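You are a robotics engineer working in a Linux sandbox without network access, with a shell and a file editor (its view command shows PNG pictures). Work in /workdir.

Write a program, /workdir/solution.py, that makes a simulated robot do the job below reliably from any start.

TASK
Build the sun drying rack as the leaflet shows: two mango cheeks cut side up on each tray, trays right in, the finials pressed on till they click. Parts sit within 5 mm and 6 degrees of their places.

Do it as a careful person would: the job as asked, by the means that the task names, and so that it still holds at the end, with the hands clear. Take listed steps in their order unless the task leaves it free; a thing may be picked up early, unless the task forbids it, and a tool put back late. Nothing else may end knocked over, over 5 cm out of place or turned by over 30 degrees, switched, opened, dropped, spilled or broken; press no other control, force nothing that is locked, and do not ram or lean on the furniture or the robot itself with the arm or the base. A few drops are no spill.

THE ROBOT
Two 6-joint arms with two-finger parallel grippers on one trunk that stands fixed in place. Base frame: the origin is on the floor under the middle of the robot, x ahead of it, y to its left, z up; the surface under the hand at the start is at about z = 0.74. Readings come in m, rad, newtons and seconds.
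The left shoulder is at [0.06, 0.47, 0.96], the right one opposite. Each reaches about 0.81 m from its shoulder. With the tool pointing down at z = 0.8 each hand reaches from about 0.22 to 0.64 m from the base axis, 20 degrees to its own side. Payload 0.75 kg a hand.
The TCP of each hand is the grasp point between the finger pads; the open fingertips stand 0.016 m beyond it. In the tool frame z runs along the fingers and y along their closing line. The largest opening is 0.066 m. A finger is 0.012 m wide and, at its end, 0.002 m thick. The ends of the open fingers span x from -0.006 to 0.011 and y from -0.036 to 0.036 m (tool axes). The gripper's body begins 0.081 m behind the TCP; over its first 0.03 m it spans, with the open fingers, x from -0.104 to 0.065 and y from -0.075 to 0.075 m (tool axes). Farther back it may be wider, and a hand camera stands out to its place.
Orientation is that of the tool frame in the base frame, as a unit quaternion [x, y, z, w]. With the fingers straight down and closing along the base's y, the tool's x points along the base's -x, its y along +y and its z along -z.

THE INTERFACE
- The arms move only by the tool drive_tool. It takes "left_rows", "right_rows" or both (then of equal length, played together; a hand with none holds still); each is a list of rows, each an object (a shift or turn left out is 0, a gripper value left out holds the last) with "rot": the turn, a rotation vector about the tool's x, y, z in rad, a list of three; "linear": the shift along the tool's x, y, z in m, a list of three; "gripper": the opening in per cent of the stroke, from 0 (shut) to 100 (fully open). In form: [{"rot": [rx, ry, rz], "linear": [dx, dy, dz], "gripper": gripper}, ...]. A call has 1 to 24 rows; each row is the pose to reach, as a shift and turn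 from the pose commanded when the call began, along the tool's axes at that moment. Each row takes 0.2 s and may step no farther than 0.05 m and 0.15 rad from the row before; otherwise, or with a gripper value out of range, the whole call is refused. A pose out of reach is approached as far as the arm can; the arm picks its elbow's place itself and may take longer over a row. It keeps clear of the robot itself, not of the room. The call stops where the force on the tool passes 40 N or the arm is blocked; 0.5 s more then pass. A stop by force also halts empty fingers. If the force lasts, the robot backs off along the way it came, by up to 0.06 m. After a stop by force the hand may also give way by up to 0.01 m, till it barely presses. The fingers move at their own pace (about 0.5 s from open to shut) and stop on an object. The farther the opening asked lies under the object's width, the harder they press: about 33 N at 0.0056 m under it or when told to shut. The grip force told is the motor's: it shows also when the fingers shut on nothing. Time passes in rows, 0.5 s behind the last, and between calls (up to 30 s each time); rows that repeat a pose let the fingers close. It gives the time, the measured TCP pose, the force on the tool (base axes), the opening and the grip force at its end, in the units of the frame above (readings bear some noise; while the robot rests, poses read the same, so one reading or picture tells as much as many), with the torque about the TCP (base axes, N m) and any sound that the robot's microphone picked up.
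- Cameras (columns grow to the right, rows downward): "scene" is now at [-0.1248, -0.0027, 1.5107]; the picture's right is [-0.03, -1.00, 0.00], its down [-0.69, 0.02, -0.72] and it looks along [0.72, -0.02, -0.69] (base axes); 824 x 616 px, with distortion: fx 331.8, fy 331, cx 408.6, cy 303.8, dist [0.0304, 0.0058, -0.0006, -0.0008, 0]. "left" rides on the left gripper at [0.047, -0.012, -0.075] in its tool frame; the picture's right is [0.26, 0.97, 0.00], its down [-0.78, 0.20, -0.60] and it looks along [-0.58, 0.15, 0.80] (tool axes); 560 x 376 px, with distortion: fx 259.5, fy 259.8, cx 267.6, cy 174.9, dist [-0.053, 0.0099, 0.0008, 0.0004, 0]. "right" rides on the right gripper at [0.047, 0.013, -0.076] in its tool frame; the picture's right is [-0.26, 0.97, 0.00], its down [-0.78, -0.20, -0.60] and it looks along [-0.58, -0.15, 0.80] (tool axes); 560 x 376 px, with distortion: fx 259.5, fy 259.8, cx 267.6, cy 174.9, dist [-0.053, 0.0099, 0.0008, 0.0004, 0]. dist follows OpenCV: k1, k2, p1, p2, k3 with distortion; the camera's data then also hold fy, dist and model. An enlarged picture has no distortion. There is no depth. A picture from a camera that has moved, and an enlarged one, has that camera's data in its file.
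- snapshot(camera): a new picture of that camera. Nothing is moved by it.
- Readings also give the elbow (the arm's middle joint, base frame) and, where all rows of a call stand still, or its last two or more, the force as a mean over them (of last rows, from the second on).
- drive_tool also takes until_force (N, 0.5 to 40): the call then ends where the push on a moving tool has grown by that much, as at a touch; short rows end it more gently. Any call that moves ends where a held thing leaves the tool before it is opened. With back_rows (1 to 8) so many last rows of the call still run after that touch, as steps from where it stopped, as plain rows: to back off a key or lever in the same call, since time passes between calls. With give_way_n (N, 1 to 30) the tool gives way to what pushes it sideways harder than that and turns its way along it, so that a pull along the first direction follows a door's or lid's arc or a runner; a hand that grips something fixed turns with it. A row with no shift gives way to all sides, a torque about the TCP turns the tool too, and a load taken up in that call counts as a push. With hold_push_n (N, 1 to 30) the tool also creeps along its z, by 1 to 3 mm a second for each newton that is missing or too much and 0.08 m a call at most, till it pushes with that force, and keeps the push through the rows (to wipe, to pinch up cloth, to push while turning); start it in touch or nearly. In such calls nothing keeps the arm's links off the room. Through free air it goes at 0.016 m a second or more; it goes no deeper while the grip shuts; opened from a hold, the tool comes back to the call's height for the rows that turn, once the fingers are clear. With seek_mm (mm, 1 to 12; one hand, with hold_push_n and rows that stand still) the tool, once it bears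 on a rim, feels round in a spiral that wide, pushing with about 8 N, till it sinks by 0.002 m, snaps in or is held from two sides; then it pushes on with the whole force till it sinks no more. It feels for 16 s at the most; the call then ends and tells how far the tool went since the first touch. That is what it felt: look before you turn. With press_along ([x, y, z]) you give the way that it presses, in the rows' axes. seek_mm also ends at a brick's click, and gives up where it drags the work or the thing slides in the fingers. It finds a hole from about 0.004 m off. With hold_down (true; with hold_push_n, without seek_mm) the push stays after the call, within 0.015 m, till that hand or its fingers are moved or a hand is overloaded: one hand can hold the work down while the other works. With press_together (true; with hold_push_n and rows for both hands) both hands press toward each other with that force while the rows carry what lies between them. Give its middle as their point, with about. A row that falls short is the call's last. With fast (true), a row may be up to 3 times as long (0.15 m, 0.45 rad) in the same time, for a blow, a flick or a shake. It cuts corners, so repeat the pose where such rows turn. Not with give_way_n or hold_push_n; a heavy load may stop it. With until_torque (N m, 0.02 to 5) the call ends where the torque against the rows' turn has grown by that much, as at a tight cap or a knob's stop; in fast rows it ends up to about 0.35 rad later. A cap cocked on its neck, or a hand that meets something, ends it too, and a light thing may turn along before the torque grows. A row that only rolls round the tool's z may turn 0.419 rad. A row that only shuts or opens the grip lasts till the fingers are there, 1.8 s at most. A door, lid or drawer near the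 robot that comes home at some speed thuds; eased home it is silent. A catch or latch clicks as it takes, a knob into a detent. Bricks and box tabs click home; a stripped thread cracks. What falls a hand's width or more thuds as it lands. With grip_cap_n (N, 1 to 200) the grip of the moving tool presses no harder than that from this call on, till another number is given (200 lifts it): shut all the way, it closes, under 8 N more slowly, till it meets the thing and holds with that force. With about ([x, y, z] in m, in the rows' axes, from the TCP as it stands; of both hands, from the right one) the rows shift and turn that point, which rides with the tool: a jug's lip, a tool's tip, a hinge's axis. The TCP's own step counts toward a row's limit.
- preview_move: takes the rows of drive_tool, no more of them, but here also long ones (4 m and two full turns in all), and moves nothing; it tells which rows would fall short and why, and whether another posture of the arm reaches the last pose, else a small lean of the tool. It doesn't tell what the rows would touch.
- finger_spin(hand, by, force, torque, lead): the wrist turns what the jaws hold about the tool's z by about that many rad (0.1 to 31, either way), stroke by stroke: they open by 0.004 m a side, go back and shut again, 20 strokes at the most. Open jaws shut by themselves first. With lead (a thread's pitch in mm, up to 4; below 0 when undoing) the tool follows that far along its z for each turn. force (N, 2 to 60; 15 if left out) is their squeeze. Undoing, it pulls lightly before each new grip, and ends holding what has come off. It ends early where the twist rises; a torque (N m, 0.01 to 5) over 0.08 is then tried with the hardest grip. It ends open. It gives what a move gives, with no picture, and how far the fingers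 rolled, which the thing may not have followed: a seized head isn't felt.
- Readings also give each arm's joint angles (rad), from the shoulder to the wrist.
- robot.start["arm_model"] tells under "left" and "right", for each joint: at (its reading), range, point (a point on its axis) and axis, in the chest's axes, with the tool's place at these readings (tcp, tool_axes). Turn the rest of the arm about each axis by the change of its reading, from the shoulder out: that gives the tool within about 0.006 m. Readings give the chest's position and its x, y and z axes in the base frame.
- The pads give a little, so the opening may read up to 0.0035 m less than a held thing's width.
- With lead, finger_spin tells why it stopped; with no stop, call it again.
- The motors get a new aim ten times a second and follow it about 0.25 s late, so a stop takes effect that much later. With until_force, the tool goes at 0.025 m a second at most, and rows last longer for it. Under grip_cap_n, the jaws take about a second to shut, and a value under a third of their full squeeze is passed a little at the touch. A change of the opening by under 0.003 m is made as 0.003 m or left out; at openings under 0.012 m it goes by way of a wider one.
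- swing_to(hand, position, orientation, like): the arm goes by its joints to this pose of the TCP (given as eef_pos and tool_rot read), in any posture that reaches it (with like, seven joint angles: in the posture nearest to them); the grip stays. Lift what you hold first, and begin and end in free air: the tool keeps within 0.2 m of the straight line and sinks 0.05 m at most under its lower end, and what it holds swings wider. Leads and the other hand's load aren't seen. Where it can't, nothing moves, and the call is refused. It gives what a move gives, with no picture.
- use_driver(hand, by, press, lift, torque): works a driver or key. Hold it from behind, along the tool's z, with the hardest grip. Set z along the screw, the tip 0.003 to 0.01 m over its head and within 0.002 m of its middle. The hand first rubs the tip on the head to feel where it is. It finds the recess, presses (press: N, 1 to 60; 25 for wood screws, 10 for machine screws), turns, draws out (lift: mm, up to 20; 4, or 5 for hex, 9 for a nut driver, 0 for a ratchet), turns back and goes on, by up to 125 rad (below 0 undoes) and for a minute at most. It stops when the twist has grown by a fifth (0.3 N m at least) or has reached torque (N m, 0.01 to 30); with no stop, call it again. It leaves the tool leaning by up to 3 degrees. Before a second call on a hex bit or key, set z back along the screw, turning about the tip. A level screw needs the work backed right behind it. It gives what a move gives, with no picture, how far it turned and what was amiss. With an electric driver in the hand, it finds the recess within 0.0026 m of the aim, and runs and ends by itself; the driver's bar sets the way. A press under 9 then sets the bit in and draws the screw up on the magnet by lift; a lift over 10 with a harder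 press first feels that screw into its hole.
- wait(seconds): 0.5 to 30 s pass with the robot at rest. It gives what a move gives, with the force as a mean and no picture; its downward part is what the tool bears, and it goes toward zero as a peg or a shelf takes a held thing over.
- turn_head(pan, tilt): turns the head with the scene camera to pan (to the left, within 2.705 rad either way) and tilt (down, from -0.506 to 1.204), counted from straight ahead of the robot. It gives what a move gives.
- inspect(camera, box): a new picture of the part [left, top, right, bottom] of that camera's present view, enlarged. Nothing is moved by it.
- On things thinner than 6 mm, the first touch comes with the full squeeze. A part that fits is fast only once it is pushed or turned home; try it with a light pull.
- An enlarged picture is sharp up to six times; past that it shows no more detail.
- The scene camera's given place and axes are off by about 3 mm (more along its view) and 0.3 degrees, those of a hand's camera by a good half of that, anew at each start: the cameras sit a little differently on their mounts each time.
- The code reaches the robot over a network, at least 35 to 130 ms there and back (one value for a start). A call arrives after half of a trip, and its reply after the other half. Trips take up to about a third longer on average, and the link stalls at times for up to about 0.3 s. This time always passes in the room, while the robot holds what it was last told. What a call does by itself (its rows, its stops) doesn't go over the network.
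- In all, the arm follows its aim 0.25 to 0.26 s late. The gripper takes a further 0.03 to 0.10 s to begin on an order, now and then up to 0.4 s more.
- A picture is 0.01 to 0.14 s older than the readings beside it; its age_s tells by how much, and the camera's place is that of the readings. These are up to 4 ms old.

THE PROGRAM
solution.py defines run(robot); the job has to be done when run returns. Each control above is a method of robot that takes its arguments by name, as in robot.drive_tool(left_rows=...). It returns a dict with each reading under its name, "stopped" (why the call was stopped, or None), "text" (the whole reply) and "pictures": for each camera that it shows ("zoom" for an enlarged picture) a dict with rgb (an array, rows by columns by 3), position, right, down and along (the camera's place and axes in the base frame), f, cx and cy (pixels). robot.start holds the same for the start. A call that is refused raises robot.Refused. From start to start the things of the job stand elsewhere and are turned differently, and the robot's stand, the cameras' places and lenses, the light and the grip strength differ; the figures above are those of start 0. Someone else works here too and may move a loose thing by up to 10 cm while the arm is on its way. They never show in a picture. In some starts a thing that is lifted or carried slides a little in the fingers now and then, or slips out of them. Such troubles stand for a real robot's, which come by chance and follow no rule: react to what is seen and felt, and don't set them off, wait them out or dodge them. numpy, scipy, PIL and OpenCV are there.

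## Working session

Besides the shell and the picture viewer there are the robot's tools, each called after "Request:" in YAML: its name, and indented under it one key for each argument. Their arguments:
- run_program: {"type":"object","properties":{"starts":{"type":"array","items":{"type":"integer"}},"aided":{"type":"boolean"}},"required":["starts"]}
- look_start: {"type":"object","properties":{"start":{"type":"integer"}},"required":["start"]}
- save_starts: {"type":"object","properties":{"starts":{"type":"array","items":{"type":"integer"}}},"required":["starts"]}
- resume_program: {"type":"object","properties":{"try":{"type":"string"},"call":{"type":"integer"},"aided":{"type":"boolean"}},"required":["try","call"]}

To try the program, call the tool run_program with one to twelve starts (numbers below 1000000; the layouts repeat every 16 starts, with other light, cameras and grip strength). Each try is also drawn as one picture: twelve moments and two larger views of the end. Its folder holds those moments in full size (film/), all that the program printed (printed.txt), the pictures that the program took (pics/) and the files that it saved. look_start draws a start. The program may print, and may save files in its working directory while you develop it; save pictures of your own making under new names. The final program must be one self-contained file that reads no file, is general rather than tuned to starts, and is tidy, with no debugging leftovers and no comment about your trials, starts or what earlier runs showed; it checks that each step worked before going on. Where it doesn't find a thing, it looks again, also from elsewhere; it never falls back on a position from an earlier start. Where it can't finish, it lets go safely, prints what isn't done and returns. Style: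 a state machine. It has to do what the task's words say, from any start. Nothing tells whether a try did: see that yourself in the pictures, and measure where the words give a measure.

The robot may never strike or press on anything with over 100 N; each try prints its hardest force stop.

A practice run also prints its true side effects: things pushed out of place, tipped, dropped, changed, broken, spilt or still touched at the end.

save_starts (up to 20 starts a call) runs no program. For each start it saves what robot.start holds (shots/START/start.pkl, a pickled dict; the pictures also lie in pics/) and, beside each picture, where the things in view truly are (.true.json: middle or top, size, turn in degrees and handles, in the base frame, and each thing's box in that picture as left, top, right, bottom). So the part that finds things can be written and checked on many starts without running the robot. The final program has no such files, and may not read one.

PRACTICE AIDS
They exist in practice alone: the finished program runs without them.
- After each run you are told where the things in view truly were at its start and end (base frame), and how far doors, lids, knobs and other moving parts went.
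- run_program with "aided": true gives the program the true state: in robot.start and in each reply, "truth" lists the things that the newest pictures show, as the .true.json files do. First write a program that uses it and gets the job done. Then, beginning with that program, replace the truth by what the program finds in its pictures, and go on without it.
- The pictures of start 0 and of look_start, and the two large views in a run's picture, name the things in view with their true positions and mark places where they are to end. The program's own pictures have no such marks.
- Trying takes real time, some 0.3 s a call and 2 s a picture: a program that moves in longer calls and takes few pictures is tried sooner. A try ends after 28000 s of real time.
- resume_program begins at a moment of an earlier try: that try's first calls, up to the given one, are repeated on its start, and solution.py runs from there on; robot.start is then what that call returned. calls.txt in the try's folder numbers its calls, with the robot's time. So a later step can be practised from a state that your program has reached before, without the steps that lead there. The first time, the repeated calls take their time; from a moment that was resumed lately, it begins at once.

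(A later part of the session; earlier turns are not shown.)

```bash
cd /workdir && cat src/e_world.py
```

```text
# ---------------------------------------------------------------- what stands where

# Spreads of a part's pose: found on the mat, after a fall, left alone, and a ladder's play in the base.
ON_MAT = np.array([0.01, 0.01, 0, 0, 0, 0.1])
FALLEN = np.array([0.01, 0.01, 0.003, 0.05, 0.05, 0.1])
AT_REST = np.array([0.003, 0.003, 0, 0, 0, 0.03])
LEANING = np.array([0.0002, 0.0002, 0, 0.008, 0, 0.002])
TABLE_Z = MAT_Z - 0.008
IN_HOLDER = shift(z=0.002)
MARGINS = (0.02, 0.014, 0.009, 0.004)
# The first looks: target x, y and z, then the sight line's heading, elevation, length and roll.
SURVEY = {
    "left": ((0.42, 0.16, 0.75, -20, 55, 0.30, 0), (0.42, 0.10, 0.75, -45, 55, 0.30, 25),
             (0.43, 0.01, 0.75, -30, 50, 0.30, -35), (0.53, -0.12, 0.81, -55, 33, 0.36, 10),
             (0.55, 0.02, 0.76, -35, 38, 0.30, -10), (0.45, 0.08, 0.75, -70, 45, 0.26, 35),
             (0.50, 0.16, 0.75, 10, 45, 0.27, -30), (0.55, 0.27, 0.75, -10, 48, 0.32, 0),
             (0.45, 0.28, 0.75, 15, 55, 0.27, 40), (0.33, 0.27, 0.75, 10, 80, 0.36, 20),
             (0.31, 0.18, 0.75, -50, 65, 0.36, 30), (0.30, 0.05, 0.75, -50, 70, 0.35, 20)),
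    "right": ((0.42, -0.28, 0.75, 20, 55, 0.30, 0), (0.41, -0.20, 0.75, 45, 55, 0.30, -25),
              (0.42, -0.08, 0.75, 30, 50, 0.30, 35), (0.46, 0.00, 0.75, 55, 45, 0.35, -10),
              (0.56, -0.06, 0.78, 20, 38, 0.33, 10), (0.56, -0.20, 0.85, 5, 35, 0.31, 20),
              (0.56, -0.21, 0.85, 45, 35, 0.31, -20), (0.57, -0.37, 0.75, 5, 48, 0.36, 0),
              (0.43, -0.37, 0.75, -10, 55, 0.29, -40), (0.39, -0.29, 0.75, -35, 65, 0.36, 40),
              (0.31, -0.27, 0.75, 45, 70, 0.34, -35), (0.31, -0.17, 0.75, 45, 65, 0.35, -25)),
}
# Departures from a wished view, the mildest first: cost, heading, elevation, distance factor, roll, angle off the tool.
VIEW_CHANGES = sorted((abs(turn) / 20 + abs(rise) / 12 + abs(farther - 1) * 4 + abs(roll) / 40 + abs(off - 44) / 16,
                       turn, rise, farther, roll, off)
                      for turn in (0, 12, -12, 25, -25, 40, -40, 60, -60) for rise in (0, 8, -8, 18, -16)
                      for farther in (1, 0.85, 1.2, 1.5) for roll in (0, 25, -25) for off in (44, 34, 54, 24))


def upright(part, spread):
    """A spread that is given along the base frame's axes, in those of the part."""
    return adjoint(pose(part.T[:3, :3].T)) * spread


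class World:
    """Both arms, the parts as last seen, and the looking and path finding that rest on them."""

    def __init__(self, robot):
        self.robot = robot
        self.left, self.right = Arm(robot, "left"), Arm(robot, "right")
        self.parts, self.lost = [], []
        self.base = None
        self.rounds = 0

    def other(self, arm):
        return self.left if arm is self.right else self.right

    def holder(self):
        return next((arm for arm in (self.left, self.right) if arm.held), None)

    def all(self, *kinds):
        return [part for part in self.parts if part.kind in kinds]

    def riders(self, part):
        """The cheeks that lie on a tray."""
        return [cheek for cheek in self.all("cheek") if part.kind == "tray"
                and np.all(np.abs(apply(inv(part.T), cheek.at) - [0.0165, 0, 0.008]) < [0.05, 0.055, 0.014])]

    def shift_with_riders(self, part, T):
        """Notes that the part has come to lie at T."""
        motion = T @ inv(part.T)
        for member in (part, *self.riders(part)):
            member.T = motion @ member.T

    def racked(self, *kinds):
        """The parts of these kinds that rest on the base or on one another above it."""
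        return [part for part in self.all(*kinds) if part not in self.left.load and part not in self.right.load
                and np.all(np.abs(apply(inv(self.base.T), part.at)[:2]) < (0.08, 0.09))]

    def loose(self, *kinds):
        """The parts of these kinds that are not yet in the rack or on a tray."""
        stowed = self.racked(*kinds) + [rider for tray in self.all("tray") for rider in self.riders(tray)]
        return [part for part in self.all(*kinds) if part not in stowed]

    def borne(self, part):
        return self.racked(*KIT) if part is self.base else self.riders(part)

    # -- keeping clear

    def gap(self, balls, ignore=()):
        """The least distance from the balls to the table, the room, the leaflet and the parts."""
        (x, y, z), r = balls[:, :3].T, balls[:, 3]
        gaps = [z - TABLE_Z, y + 0.60, np.maximum(x - 0.19, z - 0.90)]
        if self.base:
            behind = (self.base.at[0] + 0.086 + 0.25 * (z - TABLE_Z) - x) * 0.97
            gaps.append(np.maximum(behind, np.abs(y - self.base.at[1]) - 0.25))
        least = (np.min(gaps, 0) - r).min()
        for part in self.parts + [part for part in self.lost if part.kind == "ladder"]:
            if part not in ignore:
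                least = min(least, part.shape.distance(apply(inv(part.T), balls[:, :3]), r, least))
        return least

    def room(self, arm, q, opening=None):
        """How much room the arm, and what it holds, has at these joint angles."""
        balls, other = arm.balls(q, opening), self.other(arm).balls()[len(FINGER_BALLS) * 2 - 30:]
        balls = np.concatenate([balls] + [placed(arm.tool(q) @ grip, part.shape.balls) for part, grip in arm.load.items()])
        return min(apart(balls, other) - 0.02, self.gap(balls, arm.load))

    def travel(self, arm, T, opening=None, speed=0.18, has_way=True):
        """Takes the tool to T, round whatever is in the way and slowly where it is tight; the other arm gives way if need be."""
        arm.bias = np.eye(4)
        if arm.joints_for(T) is None:
            raise Trouble(f"the {arm.hand} arm can't reach")
        opening, other = None if arm.held else opening, self.other(arm)
        widest, found = max(opening or 0, arm.opening), None
        if has_way and not other.held and other.miss(self.rest_pose(other)) > 0.03:
            found = self.way(arm, T, widest, MARGINS[:1])
            if not found:
                self.travel(other, self.rest_pose(other), has_way=False)
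        found = found or self.way(arm, T, widest, MARGINS)
        if not found:
            raise Trouble(f"no clear way for the {arm.hand} arm")
        path, margin = found
        log("  way", arm.hand, margin) if margin < MARGINS[0] else None
        arm.follow(arm.paced([arm.goal, *path], min(speed, 9 * margin)), opening)

    def way(self, arm, end, opening, margins):
        """Joint angles along the shortest route that keeps the widest possible of the margins, and that margin; or None.

        Near the route's ends, what room they have will do."""
        start, legs, rooms = arm.tool(arm.goal), {}, {}
        ends = [(T[:3, 3], self.room(arm, q, opening) - 0.001) for T, q in ((start, arm.goal), (end, arm.joints_for(end)))]

        def room(q):
            if q.tobytes() not in rooms:
                here, at = self.room(arm, q, opening), arm.tool(q)[:3, 3]
                rooms[q.tobytes()] = 1 if here > min(least + 0.2 * norm(at - spot) for spot, least in ends) else here
            return rooms[q.tobytes()]

        def leg(a, b):
            key = a.tobytes() + b.tobytes()
            if key not in legs:
                qa, qb, legs[key] = arm.goal if a is start else arm.joints_for(a), arm.joints_for(b), []
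                if qa is not None and qb is not None:
                    count = int(np.abs((qb - qa) * [6, 6, 4, 2, 2, 1 + bool(arm.held)]).max() / 0.12) + 2
                    swing = [] if arm.held and arm.held.kind in KEPT_LEVEL else list(np.linspace(qa, qb, count))
                    legs[key] = arm.held and arm.line(a, b, arm.grip) or swing
            return legs[key]

        def clear(path, margin):
            return path and all(room(path[k]) > margin for k in np.argsort(np.arange(1, len(path) + 1) * 0.382 % 1))

        routes = [list(zip([start, *route], [*route, end])) for route in self.routes(arm, start, end)]
        for margin in margins:
            for route in routes:
                if all(clear(leg(*pair), margin) for pair in (route[-1], *route[:-1])):
                    return sum((leg(*pair) for pair in route), []), margin

    def routes(self, arm, start, end):
        """The points that ways from start to end may pass, the shorter ways first: above the two, drawn back, or round a corner."""
        home = -rz(rad(30) * -SIDE[arm.hand])[:, 0]
        offsets = [shift(*(up * EZ + back * way)) for up in (0, 0.025, 0.06, 0.12, 0.2)
                   for back, way in ((0, EX), (0.02, -EX), (0.05, -EX), (0.11, -EX), (0.03, home), (0.11, home))]
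        found = [[a @ start, b @ end] for a in offsets for b in offsets]
        near, far = sorted((start[:3, 3], end[:3, 3]), key=lambda point: point[0])
        corner = pose(between(start, end, 0.5)[:3, :3], (near[0], far[1], max(near[2], far[2])))
        found += [[shift(z=min(a[2, 3], 0.06)) @ start, a @ corner, a @ end] for a in offsets]
        found += [[a @ start, a @ corner, shift(z=min(a[2, 3], 0.06)) @ end] for a in offsets]
        found += [[shift(z=up) @ start, self.rest_pose(arm), shift(z=up) @ end] for up in (0, 0.04, 0.1) if not arm.held]
        return sorted(found, key=lambda route: norm(np.diff([T[:3, 3] for T in (start, *route, end)], axis=0), axis=1).sum()
                      + 0.01 * norm(route[0] - start) + 0.01 * norm(route[-1] - end))

    @staticmethod
    def rest_pose(arm):
        side = SIDE[arm.hand]
        return pose(fingers(-25 * side, 15), (0.34, 0.36 * side, 1.02))

    def rest(self, arm):
        if not arm.held and arm.miss(self.rest_pose(arm)) > 0.03:
            self.travel(arm, self.rest_pose(arm))

    # -- looking

    def picture(self, arm, around=None):
        """A picture from the arm's camera, enlarged to the points around if they are given."""
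        camera = arm.tool() @ arm.mount()
        if around is None:
            reply = ask(self.robot, "snapshot", camera=arm.hand)
        else:
            lens = View(arm.lens, camera, np.zeros(3))
            uv, size = lens.project(around), np.array([lens.width, lens.height])
            half = size * np.clip((np.ptp(uv, axis=0) / size).max() + 0.06, 0.25, 1) / 2
            middle = np.clip((uv.min(0) + uv.max(0)) / 2, half, size - half)
            reply = ask(self.robot, "inspect", camera=arm.hand, box=np.r_[middle - half, middle + half].tolist())
        view = View(next(iter(reply["pictures"].values())), camera, arm.white)
        view.arm, view.q = arm, arm.q
        self.mask_hands(view, arm, arm.tool(), arm.opening)
        return view

    def mask_hands(self, view, arm, tool, opening):
        other = self.other(arm)
        view.cover_fingers(tool, opening)
        view.cover_fingers(other.tool(), other.opening, 0.0015)
        for *centre, r in other.balls()[2 * len(FINGER_BALLS):]:
            view.cover(centre + 0.8 * r * np.array([(x, y, z) for x in (-1, 1) for y in (-1, 1) for z in (-1, 1)]), 0)

    @staticmethod
    def aimed(arm, target, heading, elevation, distance, roll=0.0, off_axis=42.0):
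        """The tool pose that shows the target between the fingers, seen along heading from elevation (degrees)."""
        sight = fingers(heading, 90 - elevation, roll)
        R = sight @ ry(rad(off_axis))
        return pose(R, target - distance * sight[:, 2] - R @ MOUNT[arm.hand][:3, 3])

    def viewpoint(self, arm, points, heading, elevation, distance):
        """A clear tool pose, near the wished sight line, from which most of the points show."""
        target = (points.min(0) + points.max(0)) / 2
        lens = View(arm.lens, np.eye(4), np.zeros(3))
        lens.cover_fingers(inv(MOUNT[arm.hand]), STROKE)
        others = self.other(arm).balls()
        best, least = None, np.inf
        for cost, turn, rise, farther, roll, off_axis in VIEW_CHANGES:
            if cost >= least:
                break
            T = self.aimed(arm, target, heading + turn, elevation + rise, distance * farther, roll, off_axis)
            q = arm.joints_for(T)
            if q is None or q[2] < 0.55 or q[4] < 0.25:
                continue
            lens.T, cost = T @ arm.mount(), cost + arm.dread(q)
            shown, eye = lens.sees(points, 12), lens.T[:3, 3]
            if cost + 12 * (1 - shown.mean()) >= least or self.room(arm, q, STROKE) < 0.016:
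                continue
            way = points - eye
            along = np.clip((others[:, :3] - eye) @ way.T / (way * way).sum(1), 0, 0.97)
            shown &= (norm(eye + along[..., None] * way - others[:, None, :3], axis=2) > others[:, 3:]).all(0)
            for part in self.parts:
                back = inv(part.T)
                shown &= ~part.shape.hides(apply(back, points - 0.05 * way), apply(back, eye))
            if cost + 12 * (1 - shown.mean()) < least:
                best, least = T, cost + 12 * (1 - shown.mean())
        if best is None:
            raise Trouble(f"the {arm.hand} hand finds no place to look from")
        return best

    def look_at(self, arm, points, heading, elevation, distance):
        """Brings the camera to the points; heading is counted from the rack's own front to back."""
        if arm.held:
            raise Trouble(f"the {arm.hand} hand is not free to look")
        heading += np.degrees(yaw_of(self.base.T))
        self.travel(arm, self.viewpoint(arm, points, heading, elevation, distance), STROKE)

    def locate(self, views, free=None):
        """Fits the views to the scene and the free parts to the views, and corrects the arms by that.

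        Where the first of the free parts fits badly, a wider search is tried. Returns how much of its outline shows,
        and the share of that which was found."""
        free, bodies, results = free or {}, self.parts + views, []
        start, leaning = [body.T for body in bodies], {ladder: LEANING for ladder in self.racked("ladder")}
        anchors = [view.arm.camera_by(view.arm.errors, view.q) for view in views]
        for slack, reaches, handicap in ((1, (5,), 0), (4, (18, 5), 0.06)):
            for body, T in zip(bodies, start):
                body.T = T
            for reach in reaches:
                shares = fit(views, self.parts, {**leaning, **{part: slack * s for part, s in free.items()}},
                             reach=reach, borne=self.borne, anchors=anchors)
            count, share = shares[next(iter(free))] if free else (0, 1)
            results.append((share - handicap, count, share, [body.T for body in bodies]))
            if share > 0.85 or count < 15:
                break
        _, count, share, poses = max(results, key=lambda result: result[0])
        log("   fits", [(r[1], round(float(r[2]), 2)) for r in results]) if len(results) > 1 else None
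        for body, T in zip(bodies, poses):
            body.T = T
        for view in views:
            arm = view.arm
            arm.learn(view)
            arm.calibrate()
            if view.q is arm.q:
                arm.bias = view.T @ inv(arm.camera_by(arm.errors, arm.q))
        return count, share

    def look_round(self):
        """Pictures of the whole mat from both hands, each time from somewhat different places."""
        views, turn = [], (0, 14, -14)[self.rounds % 3]
        self.rounds += 1
        for arm in (self.left, self.right):
            self.travel(arm, self.rest_pose(arm), STROKE)
        for arm in (self.left, self.right):
            for *target, heading, elevation, distance, roll in SURVEY[arm.hand]:
                with suppress(Trouble):
                    if self.base:
                        self.look_at(arm, target + 0.04 * RING, heading + turn, elevation, distance)
                    else:
                        self.travel(arm, self.aimed(arm, target, heading + turn, elevation, distance, roll))
                    views.append(self.picture(arm))
            self.rest(arm)
        return views

    def survey(self):
        """Looks over the mat with both hands, calibrates the arms and finds every part."""
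        self.parts, self.base = [], None
        views = self.look_round()
        whites = {arm: np.median([view.white for view in views if view.arm is arm], 0) for arm in (self.left, self.right)}
        for view in views:
            view.white = view.arm.white = whites[view.arm]
        self.adjust_on_spots(views)
        self.find_furniture(views)
        self.find_loose(views, ON_MAT)
        for reach in (6, 4, 3):
            sway = np.concatenate([np.kron([view.arm is self.left, view.arm is self.right],
                                           view.arm.sway(view.q) * ERROR_SPREAD) for view in views])
            shares = fit(views, self.parts, {part: ON_MAT for part in self.parts}, (0.0005, 0.002), reach,
                         shared=sway @ sway.T)
            self.recalibrate(views)
        self.parts = [part for part in self.parts if shares[part][1] > 0.3 or part.kind not in KIT]

    def recalibrate(self, views):
        for arm in (self.left, self.right):
            arm.sightings = []
        for view in views:
            view.arm.learn(view)
        for arm in (self.left, self.right):
            arm.calibrate()
        for view in views:
            view.T = view.arm.camera_by(view.arm.errors, view.q)

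    def adjust_on_spots(self, views):
        """Solves for the arms' errors and the places of the finials and cheeks together, view by view."""
        arms, marks, seen = (self.left, self.right), [], []

        def misses(x):
            errors, places = dict(zip(arms, x[:24].reshape(2, 12))), x[24:].reshape(-1, 2)
            out = [x[:24] / np.tile(ERROR_SPREAD, 2) / 2]
            for view, which, uv in seen:
                points = np.c_[places[which], [marks[k][1][2] for k in which]]
                out.append((view.pixels(apply(inv(view.arm.camera_by(errors[view.arm], view.q)), points)) - uv).ravel())
            return np.concatenate(out)

        for view in views:
            view.T = view.arm.camera_by(view.arm.errors, view.q)
            found = spots(view)
            if not found:
                continue
            which = self.match(found, marks, 0.05)
            for k, spot in enumerate(found):
                if which[k] is None:
                    which[k] = len(marks)
                    marks.append(spot)
            seen.append((view, which, view.project([place for _, place, _ in found])))
            x = np.concatenate([arm.errors for arm in arms] + [place[:2] for _, place, _ in marks])
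            x = least_squares(misses, x, loss="cauchy", f_scale=2, x_scale=0.01, max_nfev=25).x
            for arm, errors in zip(arms, x[:24].reshape(2, 12)):
                arm.errors = errors
            for mark, place in zip(marks, x[24:].reshape(-1, 2)):
                mark[1][:2] = place
        for view in views:
            view.T = view.arm.camera_by(view.arm.errors, view.q)

    @staticmethod
    def match(found, marks, reach):
        """For each spot the index of its mark, or None, under the common shift that explains most of them."""
        if not marks:
            return [None] * len(found)
        apart = np.array([[mark[1] - spot[1] + (mark[0] != spot[0]) for mark in marks] for spot in found])
        shifts = [np.zeros(3)] + [d for d in apart.reshape(-1, 3) if norm(d) < reach]
        best = min(shifts, key=lambda d: np.minimum(norm(apart - d, axis=2).min(1), 0.018).sum() + 0.25 * norm(d))
        return [int(d.argmin()) if d.min() < 0.018 else None for d in norm(apart - best, axis=2)]

    def find_furniture(self, views):
        """Finds what stays where it is: the base, the mat and the ladders' holders."""
        self.find_ladders(views)
        self.find_large(views, "base", 1, ON_MAT)
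        if not self.all("base"):
            raise Trouble("the base was not found")
        self.base = self.all("base")[0]
        self.parts.append(Part("mat", self.base.T))
        for ladder in self.all("ladder"):
            self.parts.append(Part("holder", planar(*ladder.at[:2], MAT_Z, yaw_of(ladder.T))))
            ladder.T = self.parts[-1].T @ IN_HOLDER

    def missing(self):
        return [kind for kind, count in KIT.items() if len(self.all(kind)) < count]

    def find_loose(self, views, spread):
        """Looks in the views for the parts that are missing."""
        for kind in self.missing():
            if kind in PATTERNS:
                self.find_large(views, kind, KIT[kind], spread)
            elif kind == "ladder":
                self.find_ladders(views)
        for view in views:
            for kind, place, yaw in spots(view) if self.missing() else ():
                sight = (place - view.T[:3, 3]) / norm(place - view.T[:3, 3])
                known = any(norm(np.cross(part.middle - place, sight)) < 0.018 for part in self.all(kind))
                if kind in self.missing() and not known and place[0] < self.base.at[0] + 0.11:
                    self.find_small(views, kind, planar(*place, yaw), sight, spread)

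    def find_small(self, views, kind, T, sight, spread):
        """Tries the poses that a small part may have if it shows at T on this sight line, the usual one first.

        Which way up a finial stands is told by its bore."""
        groups = [[T], [shift(*sight * up / sight[2]) @ T for up in (0.012, 0.024)]]
        may_be_tumbled = kind == "finial" and spread is FALLEN
        if may_be_tumbled:
            tumbled = [T @ planar(0, 0, 0, turn) @ FINIAL_ON_ITS_SIDE for turn in rad(np.arange(0, 360, 45))]
            groups.insert(1, [*tumbled, T @ FINIAL_TURNED_OVER])
        part = self.confirm(views, kind, ([self.resting(kind, P) for P in group] for group in groups), spread)
        if part and may_be_tumbled and abs(part.T[2, 2]) > 0.85:
            over = part.T @ FINIAL_TURNED_OVER
            standing, upended = (part.T, over) if part.T[2, 2] > 0 else (over, part.T)
            part.T = upended if shows_bore(views, upended) else standing

    def resting(self, kind, T):
        """The pose that a part takes when it is let down from T onto the low things under it."""
        middle, points = apply(T, SHAPES[kind].middle), apply(T, SHAPES[kind].skin())
        heights = TABLE_Z + np.arange(0.0005, 0.04, 0.001)
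        columns = points[:, None] * [1, 1, 0] + heights[:, None] * EZ
        solid = sum((part.shape.holds(apply(inv(part.T), columns)) for part in self.parts
                     if norm(part.middle - middle) < part.shape.reach + SHAPES[kind].reach), 0 * columns[..., 0])
        floor = np.where(solid, heights + 0.0005, TABLE_Z if self.base else MAT_Z).max(1)
        a, b, up = linprog(EZ, -np.c_[(points - middle)[:, :2], np.ones(len(points))], points[:, 2] - floor,
                           bounds=[(-0.5, 0.5), (-0.5, 0.5), (None, None)]).x
        return shift(*middle + up * EZ) @ twist([0, 0, 0, np.arctan(b), -np.arctan(a), 0]) @ shift(*-middle) @ T

    def find_large(self, views, kind, count, spread):
        for T in search(views, kind, count + 2):
            if len(self.all(kind)) < count and all(norm(part.at[:2] - T[:2, 3]) > 0.03 for part in self.all(kind)):
                self.confirm(views, kind, [[T], [self.resting(kind, T)]][:1 + (spread is FALLEN)], spread)

    def find_ladders(self, views):
        """Finds ladders, standing or fallen, by pairs of brass pins that are as far apart as theirs."""
        for misfit, a, b in sorted((abs(norm(np.subtract(a, b)) - 0.092), a, b) for a, b in combinations(brass_pins(views), 2)):
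            known = [pin for ladder in self.all("ladder") for pin in apply(ladder.T, LADDER_PINS)]
            if misfit < 0.009 and len(known) < 4 and not all(any(norm(pin - p) < 0.014 for pin in known) for p in (a, b)):
                self.confirm(views, "ladder", ladder_poses(views, np.array(a), np.array(b)), FALLEN, 0.54, 0.7)

    def leaning_poses(self, views):
        """Groups of likely poses of a tray that leans on the rack's front: those that touch something and look most like cane."""
        floor = np.array([(x, y, 0.003) for x in np.linspace(-0.04, 0.066, 6) for y in np.linspace(-0.054, 0.054, 5)])
        poses = [self.base.T @ shift(x, y, z) @ pose(ry(-rad(pitch))) for x in np.arange(-0.15, -0.03, 0.008)
                 for y in (-0.012, 0, 0.012) for z in np.arange(0.02, 0.13, 0.008) for pitch in range(16, 75, 8)]
        canes = [like(CANE, view.colours()) for view in views]
        total, count = votes(views, canes, np.reshape([apply(T, floor) for T in poses], (-1, 3)))
        best = (poses[k] for k in np.argsort(-(total / (count + 1)).reshape(-1, len(floor)).mean(1))[:400])
        return [[T] for T in best if abs(self.gap(placed(T, SHAPES["tray"].balls))) < 0.006][:8]

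    def confirm(self, views, kind, groups, spread, least=0.58, sure=0.88):
        """Fits the guessed poses to the pictures, group by group, and keeps the best one if enough of its edges are there."""
        best, most = None, least
        for group in groups:
            for part in (Part(kind, T) for T in group):
                near = sorted(views, key=lambda view: -view.sees(apply(part.T, part.shape.points)).mean())[:6]
                for reach in (14, 8, 4):
                    free = {part: upright(part, spread)}
                    count, share = fit(near, self.parts + [part], free, (0.0002, 0.0005), reach, [part])[part]
                log("  guess", part.kind, mm(part.T), count, np.round(share, 2))
                if count > 25 and share > most and all(norm(part.middle - other.middle) > 0.012 for other in self.all(kind)):
                    best, most = part, share
            if most > sure:
                break
        self.parts += [best] if best else []
        return best

    def look_near_lost(self):
        """Pictures from both hands of where the lost parts were last seen."""
        views = []
        for arm in (self.left, self.right) if self.lost else ():
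            near = np.r_[np.mean([part.at for part in self.lost], 0)[:2], MAT_Z]
            around = np.r_[near + (0.06 + self.lost[0].shape.reach / 2) * RING, corners(self.lost[0])]
            with suppress(Trouble):
                self.rest(self.other(arm))
                views += self.views_from_home(arm, around, (-20, 20))
        return views

    def find_again(self, views):
        """Looks for the missing parts in the views: anywhere, where they were last seen, and where they were taken from."""
        for view in views:
            self.locate([view])
        for tray in self.lost:
            if tray.kind == "tray" and "tray" in self.missing() and norm((tray.at - self.base.at)[:2]) < 0.17:
                self.confirm(views, "tray", self.leaning_poses(views), FALLEN, 0.8)
        self.find_loose(views, FALLEN)
        for part in self.lost:
            if part.kind in self.missing():
                self.confirm(views, part.kind, [[T] for T in (part.T, *part.origins)], FALLEN)

    def views_from_home(self, eye, points, turns=(0,)):
        """Pictures of points on the mat, taken from the side of the arm's shoulder."""
        heading = np.degrees(np.arctan2(*(points.mean(0) - shoulder(eye.hand))[1::-1]))
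        return self.views_of(eye, points, [(heading + turn, 50, 0.32) for turn in turns])

    def views_of(self, eye, points, sights):
        """Pictures of the points from each of the sights, or from where the camera is if there are none."""
        views = []
        for sight in sights or [None]:
            if sight:
                self.look_at(eye, points, *sight)
            views.append(self.picture(eye, points))
        return views
```

```bash
cd /workdir && ls runs/043_start141 && awk 'NR>20' runs/043_start141/log.txt | cut -c1-220 | sed -n 1,170p
```

```text
calls.txt
ck_0000_survey.pkl
ck_0054_stand_ladder.pkl
ck_0126_stand_ladder.pkl
ck_0161_move_aside.pkl
ck_0180_move_aside.pkl
ck_0201_slide_in.pkl
ck_0257_draw_out.pkl
ck_0270_recover.pkl
ck_0271_check_rack.pkl
ck_0281_search.pkl
ck_0291_bring_tray.pkl
ck_0314_lay_cheek.pkl
ck_0324_recover.pkl
ck_0325_put_back.pkl
ck_0335_search.pkl
ck_0345_bring_tray.pkl
ck_0362_lay_cheek.pkl
ck_0371_recover.pkl
ck_0372_put_back.pkl
ck_0385_search.pkl
ck_0395_bring_tray.pkl
ck_0410_lay_cheek.pkl
ck_0427_recover.pkl
ck_0427_search.pkl
ck_0490_recover.pkl
ck_0490_search.pkl
ck_0551_recover.pkl
ck_0551_search.pkl
ck_0612_lay_cheek.pkl
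ck_0621_recover.pkl
ck_0622_put_back.pkl
ck_0631_search.pkl
ck_0694_bring_tray.pkl
ck_0703_recover.pkl
ck_0704_put_back.pkl
ck_0704_recover.pkl
ck_0707_stand_ladder.pkl
ck_0710_check_rack.pkl
ck_0710_recover.pkl
ck_0721_recover.pkl
film
film.png
log.pkl
log.txt
pics
printed.txt
solution.py
== checkpoint 54 stand_ladder t 91.9 298
pick ladder right grasp [-50.0 -1.5 183.2 | -24.4 138.2 8.9]
   fits [(73, 0.82), (73, 0.8)]
  recheck 56 ladder 73 0.82 [-0.6 -0.0 -0.0 | 0.0 -0.0 0.0]
  at grasp [-0.0 -1.3 0.1 | 0.2 0.0 0.1]
  closed 0.0068 32.9 [-1.0 -1.1 0.7 | 0.2 -0.2 0.6]
  measure 66 576 0.87 moved [2.3 4.1 0.2 | 0.9 -0.4 0.1] bias [-0.4 -1.1 -0.4 | -0.0 0.0 -0.0] base [-0.3 -0.1 0.0 | 0.0 -0.0 -0.0]
   fits [(291, 0.85), (291, 0.85)]
  measure 71 291 0.85 moved [-1.0 -0.8 -0.2 | -0.1 0.1 -0.0] bias [-0.8 -0.9 0.1 | -0.2 -0.1 0.0]
  align [-0.7 -1.2 0.3 | -0.1 -0.1 -0.2] []
  measure 77 291 0.86 moved [0.4 0.1 0.4 | 0.0 -0.2 0.1] bias [-0.5 -0.7 0.3 | -0.2 0.0 0.1]
  align [0.1 1.1 0.9 | 0.3 -0.0 -0.2] []
   fits [(289, 0.84), (290, 0.83)]
  measure 80 289 0.84 moved [-2.8 -3.3 -0.6 | -0.9 0.9 -0.5] bias [-0.6 -0.6 0.3 | -0.2 -0.0 -0.0]
  entered [0.8 -1.3 1.4 | -0.8 0.1 0.3] [-2.3, -1.4, 7.9]
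   fits [(292, 0.84), (300, 0.83)]
  measure 83 292 0.84 moved [-4.6 -3.4 -1.4 | -0.9 1.5 -0.8] bias [-0.5 -0.4 0.0 | 0.1 0.1 -0.1]
  entered [1.1 -1.3 1.3 | -1.7 0.0 0.6] [4.5, 7.4, 12.2]
   fits [(304, 0.84), (309, 0.83)]
  measure 86 304 0.84 moved [-0.9 -2.3 0.2 | -0.5 0.3 -0.7] bias [-0.5 -0.1 0.6 | -0.3 0.1 0.1]
  entered [1.0 -1.9 1.7 | -0.5 -0.4 -0.2] [5.8, 9.3, 3.4]
   fits [(319, 0.84), (319, 0.85)]
  measure 89 319 0.84 moved [-4.1 -3.3 -0.9 | -0.9 1.4 -0.9] bias [-0.4 0.1 0.1 | 0.0 0.1 0.0]
  entered [1.4 -2.0 1.1 | -1.0 -0.0 0.3] [0.9, 5.8, 14.5]
  measure 96 321 0.86 moved [2.0 2.9 -0.2 | 1.2 -0.6 -1.0] bias [-0.6 0.0 -0.2 | -0.1 -0.0 0.1]
  align [2.7 2.2 -0.0 | 1.0 -0.6 -1.0] []
   fits [(320, 0.84), (320, 0.85)]
  measure 102 320 0.84 moved [-0.1 0.5 0.0 | 0.2 0.1 -0.2] bias [-0.5 -0.1 -0.2 | -0.1 -0.0 0.1]
  align [0.0 1.7 0.8 | 0.2 0.1 -0.0] []
   fits [(320, 0.85), (320, 0.85)]
  measure 108 320 0.85 moved [-0.5 0.2 -0.3 | 0.1 0.2 -0.1] bias [-0.7 -0.1 -0.2 | -0.1 -0.0 -0.0]
  align [-1.2 2.0 0.7 | 0.3 0.2 -0.2] []
  measure 114 320 0.85 moved [-0.4 0.4 0.1 | 0.1 0.1 -0.1] bias [-0.9 -0.3 -0.2 | -0.0 0.0 0.0]
  align [1.4 0.7 0.8 | 0.0 -0.1 0.3] []
   fits [(319, 0.84), (319, 0.84)]
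  measure 118 319 0.84 moved [0.2 -0.2 0.1 | -0.1 -0.0 -0.0] bias [-0.7 -0.2 -0.3 | -0.1 0.0 0.0]
  align [0.7 0.2 -0.0 | -0.1 -0.3 0.1] []
  measure 121 318 0.86 moved [0.8 0.7 0.2 | 0.2 -0.3 0.1] bias [-0.3 -0.2 -0.0 | -0.1 0.0 0.1]
  entered [-1.2 1.2 -6.8 | 0.2 -0.2 0.4] [0.7, 1.9, 2.6]
   fits [(365, 0.85), (366, 0.84)]
  confirm 126 ladder 365 0.85 [-0.8 1.0 -0.2 | 0.1 0.0 0.5]
== checkpoint 126 stand_ladder t 184.1 436
pick ladder right grasp [2.8 0.0 158.6 | -0.0 -170.0 -0.0]
  recheck 128 ladder 48 0.87 [0.9 0.2 0.0 | -0.0 -0.0 0.0]
  at grasp [-0.4 -0.4 -0.8 | -0.2 -0.3 -0.2]
  closed 0.0133 33.1 [-0.3 -0.8 -0.0 | -0.0 -0.2 -0.2]
   fits [(573, 0.83), (573, 0.83)]
  measure 141 573 0.83 moved [-1.1 0.4 0.4 | -0.2 0.7 0.0] bias [0.6 -1.0 0.3 | -0.1 0.0 0.2] base [-0.8 0.2 0.0 | 0.0 -0.0 -0.1]
   fits [(307, 0.78), (301, 0.79)]
  measure 147 307 0.78 moved [-1.3 -0.9 -0.9 | -0.5 0.5 -0.1] bias [0.3 -1.0 -0.5 | 0.0 0.2 -0.0]
  align [0.2 1.4 -3.2 | -0.3 0.2 -0.1] ['[-0.6 65.5 9.8 | 0.1 0.0 0.4]']
   fits [(301, 0.78), (309, 0.77)]
  measure 153 301 0.78 moved [-0.3 0.3 -0.0 | 0.0 0.1 0.0] bias [0.3 -1.0 -0.7 | 0.1 0.1 0.1]
  align [0.3 0.2 -0.3 | 0.1 0.0 0.1] ['[-0.5 65.4 9.8 | 0.1 0.0 0.4]']
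   fits [(299, 0.82), (300, 0.81)]
  measure 156 299 0.82 moved [-0.6 -0.1 -0.4 | 0.0 0.1 -0.2] bias [0.5 -1.1 -0.5 | -0.1 0.0 0.0]
  entered [0.3 0.3 -8.1 | 0.2 -0.0 -0.1] [3.9, 3.4, 1.9]
   fits [(330, 0.8), (330, 0.81)]
  confirm 161 ladder 330 0.8 [-0.1 0.7 -0.0 | 0.2 0.1 0.0]
== checkpoint 161 move_aside t 232.7 507
pick cheek right grasp [2.0 0.0 28.0 | 0.0 180.0 0.0]
  recheck 165 cheek 55 0.98 [0.8 0.2 0.0 | 0.0 -0.0 0.6]
  at grasp [-0.9 -0.9 0.2 | 0.1 -0.1 0.1]
  closed 0.0407 4.6 [-2.0 -0.9 1.4 | 0.1 0.0 -0.1]
  bare 172 619 0 0
  measure 174 43 1.0 moved [0.2 -0.1 -0.3 | -0.0 -0.3 -0.2] bias [0.3 0.2 -0.5 | -0.2 -0.2 -0.0]
  lowered [0.1 0.9 0.3 | -0.0 0.1 -0.2] [-0.4, -1.0, 2.9]
  recheck 180 cheek 55 0.95 [-0.2 -0.1 0.0 | -0.0 -0.0 -0.6]
  put [-0.1 0.7 0.0 | -0.0 -0.0 -0.9]
== checkpoint 180 move_aside t 269.0 540
pick finial left grasp [-0.8 0.2 24.2 | 21.6 163.7 -2.8]
  recheck 183 finial 31 1.0 [-0.2 -0.4 -0.0 | 0.0 -0.0 -0.1]
  at grasp [-1.4 0.5 -0.2 | -0.0 -0.4 0.1]
  closed 0.0187 33.5 [-3.2 1.3 -2.1 | -0.2 -0.6 0.2]
  bare 191 69 69 0
   fits [(15, 0.16), (16, 1.0)]
  measure 193 16 1.0 moved [1.8 -2.2 -0.2 | -0.2 0.4 0.2] bias [0.4 2.8 -0.2 | -0.1 0.1 0.0]
  lowered [1.3 0.3 0.7 | 0.1 -0.3 0.2] [-2.4, 2.6, 3.6]
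  recheck 201 finial 31 1.0 [-1.4 -1.2 -0.0 | 0.0 -0.0 -0.1]
  put [-0.1 -1.0 -0.0 | 0.0 -0.0 0.1]
== checkpoint 201 slide_in t 298.4 565
pick tray left grasp [-58.3 0.0 21.7 | 0.0 165.0 0.0]
  recheck 203 tray 65 1.0 [-0.2 0.2 0.0 | 0.0 -0.0 -0.1]
  at grasp [-1.1 -0.5 -0.1 | 0.0 0.3 -0.3]
  closed 0.0187 33.6 [-1.8 -0.5 -0.1 | -0.0 0.1 -0.1]
  bare 209 4011 4011 0
  way left 0.014
  measure 213 24 1.0 moved [0.9 0.2 1.2 | -0.2 -0.3 0.2] bias [-0.0 1.0 1.2 | -0.0 -0.3 0.2]
  lowered [0.8 -0.9 2.3 | -0.5 -0.1 0.1] [-0.3, 0.7, 2.3]
  recheck 221 tray 60 0.95 [-0.2 0.1 0.0 | 0.0 -0.0 -0.2]
  put [0.6 -0.9 0.0 | 0.0 -0.0 -0.2]
pick tray right grasp [-58.3 0.0 21.7 | 0.0 165.0 0.0]
  recheck 224 tray 62 0.95 [0.0 0.1 0.0 | -0.0 -0.0 -0.1]
  at grasp [-0.5 0.9 -0.9 | 0.1 0.1 0.0]
  closed 0.0187 33.0 [-0.7 0.8 -0.6 | 0.1 0.1 0.0]
  measure 234 168 0.96 moved [0.5 0.2 2.2 | 0.0 -0.2 -0.2] bias [1.0 -0.5 1.0 | -0.2 0.2 -0.1] base [-0.2 0.1 0.0 | 0.0 -0.0 -0.2]
   fits [(99, 0.85), (99, 0.94)]
  measure 239 99 0.94 moved [0.2 -1.8 -3.6 | 0.5 -0.3 0.6] bias [-0.6 1.0 -0.2 | 0.1 -0.1 -0.0]
  align [0.8 -2.0 -3.8 | 0.6 -0.5 0.6] ['[-0.6 65.3 9.8 | 0.1 0.0 0.3]', '[-0.3 -65.5 10.0 | 0.2 -0.0 -179.8]']
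  measure 244 96 0.9 moved [-0.3 -0.3 0.1 | -0.5 0.1 -0.2] bias [-0.5 1.3 -0.4 | 0.2 -0.1 -0.1]
  align [0.5 -0.3 0.7 | -0.8 0.3 -0.2] ['[-0.6 65.3 9.8 | 0.1 0.0 0.3]', '[-0.3 -65.5 10.0 | 0.2 0.1 -179.8]']
  measure 247 97 0.94 moved [0.2 0.7 0.4 | 0.3 -0.0 0.3] bias [-0.6 0.6 0.2 | 0.2 -0.1 0.1]
  in -0.075 [-74.3 2.1 3.5 | 0.3 0.3 0.1] [-5.7, -9.5, 0.5]
   fits [(71, 0.84), (71, 0.9)]
  measure 250 71 0.84 moved [-0.2 -0.2 0.4 | 0.1 0.1 -0.2] bias [-0.5 0.4 0.2 | 0.1 -0.2 -0.1]
  in -0.012 [-12.5 1.3 2.2 | 0.1 0.2 0.0] [-7.6, -9.8, 1.0]
  measure 253 68 0.91 moved [-0.2 -0.4 -0.2 | -0.2 0.1 -0.2] bias [-0.4 0.9 -0.6 | -0.1 -0.2 -0.1]
  in 0 [-0.6 1.1 0.5 | -0.1 0.4 -0.2] [-8.4, -11.4, 1.1]
  confirm 257 tray 143 0.96 [-1.0 1.2 -0.0 | -0.1 -0.1 -0.3]
== checkpoint 257 draw_out t 373.0 657
  bare 259 3948 3948 0
pick tray right grasp [-58.3 0.0 21.7 | 0.0 165.0 0.0]
  recheck 261 tray 59 1.0 [0.0 -0.1 -0.0 | -0.0 0.0 -0.1]
  at grasp [-1.2 0.6 0.1 | -0.3 -0.2 0.1]
  closed 0.0187 33.0 [-1.7 0.2 -0.2 | -0.4 -0.2 0.1]
INJECT 268 tray 1 [464.0 -71.0 789.2 | -0.2 -0.2 -1.2]
TROUBLE 270 the tray slipped (injected)
== checkpoint 270 recover t 389.0 675
   rss 317
== checkpoint 271 check_rack t 390.6 675
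   fits [(464, 0.62), (464, 0.62)]
  rack 281 [-0.4 0.6 0.0 | 0.0 -0.0 -0.2] [('ladder', 961, 0.8, '[-0.2 65.5 9.9 | 0.0 -0.1 -0.1]'), ('ladder', 957, 0.82, '[-0.5 -65.4 10.0 | 0.1 0.1 -179.7]')]
  heights {} set() set()
== checkpoint 281 search t 411.6 692
  guess tray [458.2 -70.1 779.6 | -0.3 -26.6 -0.9] 403 0.95
== checkpoint 291 bring_tray t 434.9 715
pick tray left grasp [-58.3 0.0 21.7 | 0.0 165.0 0.0]
  recheck 293 tray 71 0.96 [-0.0 0.1 0.0 | 0.0 -0.0 -0.1]
  at grasp [-0.6 0.2 -0.3 | 0.2 0.1 -0.5]
  closed 0.0187 32.7 [0.5 1.1 0.5 | -0.0 0.4 -0.6]
  bare 302 3970 3072 0
   fits [(22, 0.64), (22, 0.82)]
  measure 306 22 0.82 moved [3.6 -1.8 2.5 | 0.5 -3.2 -0.0] bias [-0.6 0.1 1.3 | -0.1 -0.0 0.1]
  lowered [1.7 -1.9 3.1 | -0.6 -0.2 0.5] [1.0, -2.1, 4.3]
   fits [(42, 0.55), (42, 0.54)]
  recheck 314 tray 42 0.55 [1.2 0.9 -0.0 | -0.0 0.0 0.6]
  put [2.9 -1.0 -0.0 | -0.0 0.0 1.1]
== checkpoint 314 lay_cheek t 470.3 754
pick cheek right grasp [-2.0 -0.0 28.0 | 180.0 0.0 0.0]
  recheck 317 cheek 55 1.0 [-0.9 0.4 -0.0 | 0.0 -0.0 0.4]
  at grasp [-0.8 -0.4 -0.5 | -0.0 -0.0 -0.3]
  closed 0.0407 3.8 [0.1 0.8 1.7 | -0.2 0.1 -0.3]
   fits [(43, 0.49), (43, 0.77)]
  measure 324 43 0.77 moved [2.5 -1.5 -1.6 | 0.4 -4.6 -0.5] bias [0.6 -1.5 -0.2 | 0.0 0.1 0.2]
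   fits [(45, 0.42), (45, 0.59)]
  recheck 324 tray 45 0.59 [-8.6 -1.5 0.0 | 0.0 -0.0 -2.7]
TROUBLE 324 the tray is not where it was
== checkpoint 324 recover t 494.6 777
== checkpoint 325 put_back t 496.7 780
  bare 327 616 616 0
   fits [(43, 0.77), (41, 1.0)]
  measure 330 41 1.0 moved [0.4 0.5 0.8 | 0.1 -5.9 0.6] bias [-0.3 0.2 -0.2 | -0.1 -0.0 0.1]
  lowered [0.9 -0.7 0.4 | -0.3 -0.1 0.0] [0.1, 0.6, 3.5]
  recheck 335 cheek 55 1.0 [0.9 -0.8 -0.0 | -0.0 -0.0 -0.1]
  put [1.9 -1.5 -0.0 | -0.0 -0.0 -0.1]
== checkpoint 335 search t 516.8 802
  guess tray [350.9 -67.5 761.7 | 0.9 -11.4 0.4] 483 0.82
  guess tray [350.5 -67.8 762.8 | -0.3 -11.8 0.2] 511 0.92
== checkpoint 345 bring_tray t 535.9 818
pick tray right grasp [-55.5 0.0 21.0 | 0.0 180.0 0.0]
   fits [(58, 0.85), (58, 0.84)]
  recheck 347 tray 58 0.85 [-0.2 0.1 0.0 | -0.0 0.0 -0.2]
  at grasp [-1.1 1.5 -0.3 | -0.2 0.0 0.2]
  closed 0.0187 33.7 [-1.0 1.4 0.1 | -0.2 -0.2 0.0]
  bare 355 3970 279 0
  measure 357 18 0.94 moved [-0.3 -0.6 0.9 | -0.0 -0.8 -0.4] bias [-0.1 -0.2 -1.0 | 0.0 -0.2 -0.1]
  lowered [1.2 0.6 3.1 | 0.0 -0.2 0.1] [-0.7, -1.4, 11.9]
   fits [(20, 0.47), (20, 0.55)]
  recheck 362 tray 20 0.55 [1.4 -2.8 -0.0 | 0.0 -0.0 -2.7]
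  put [2.7 -2.2 -0.0 | 0.0 -0.0 -2.6]
```

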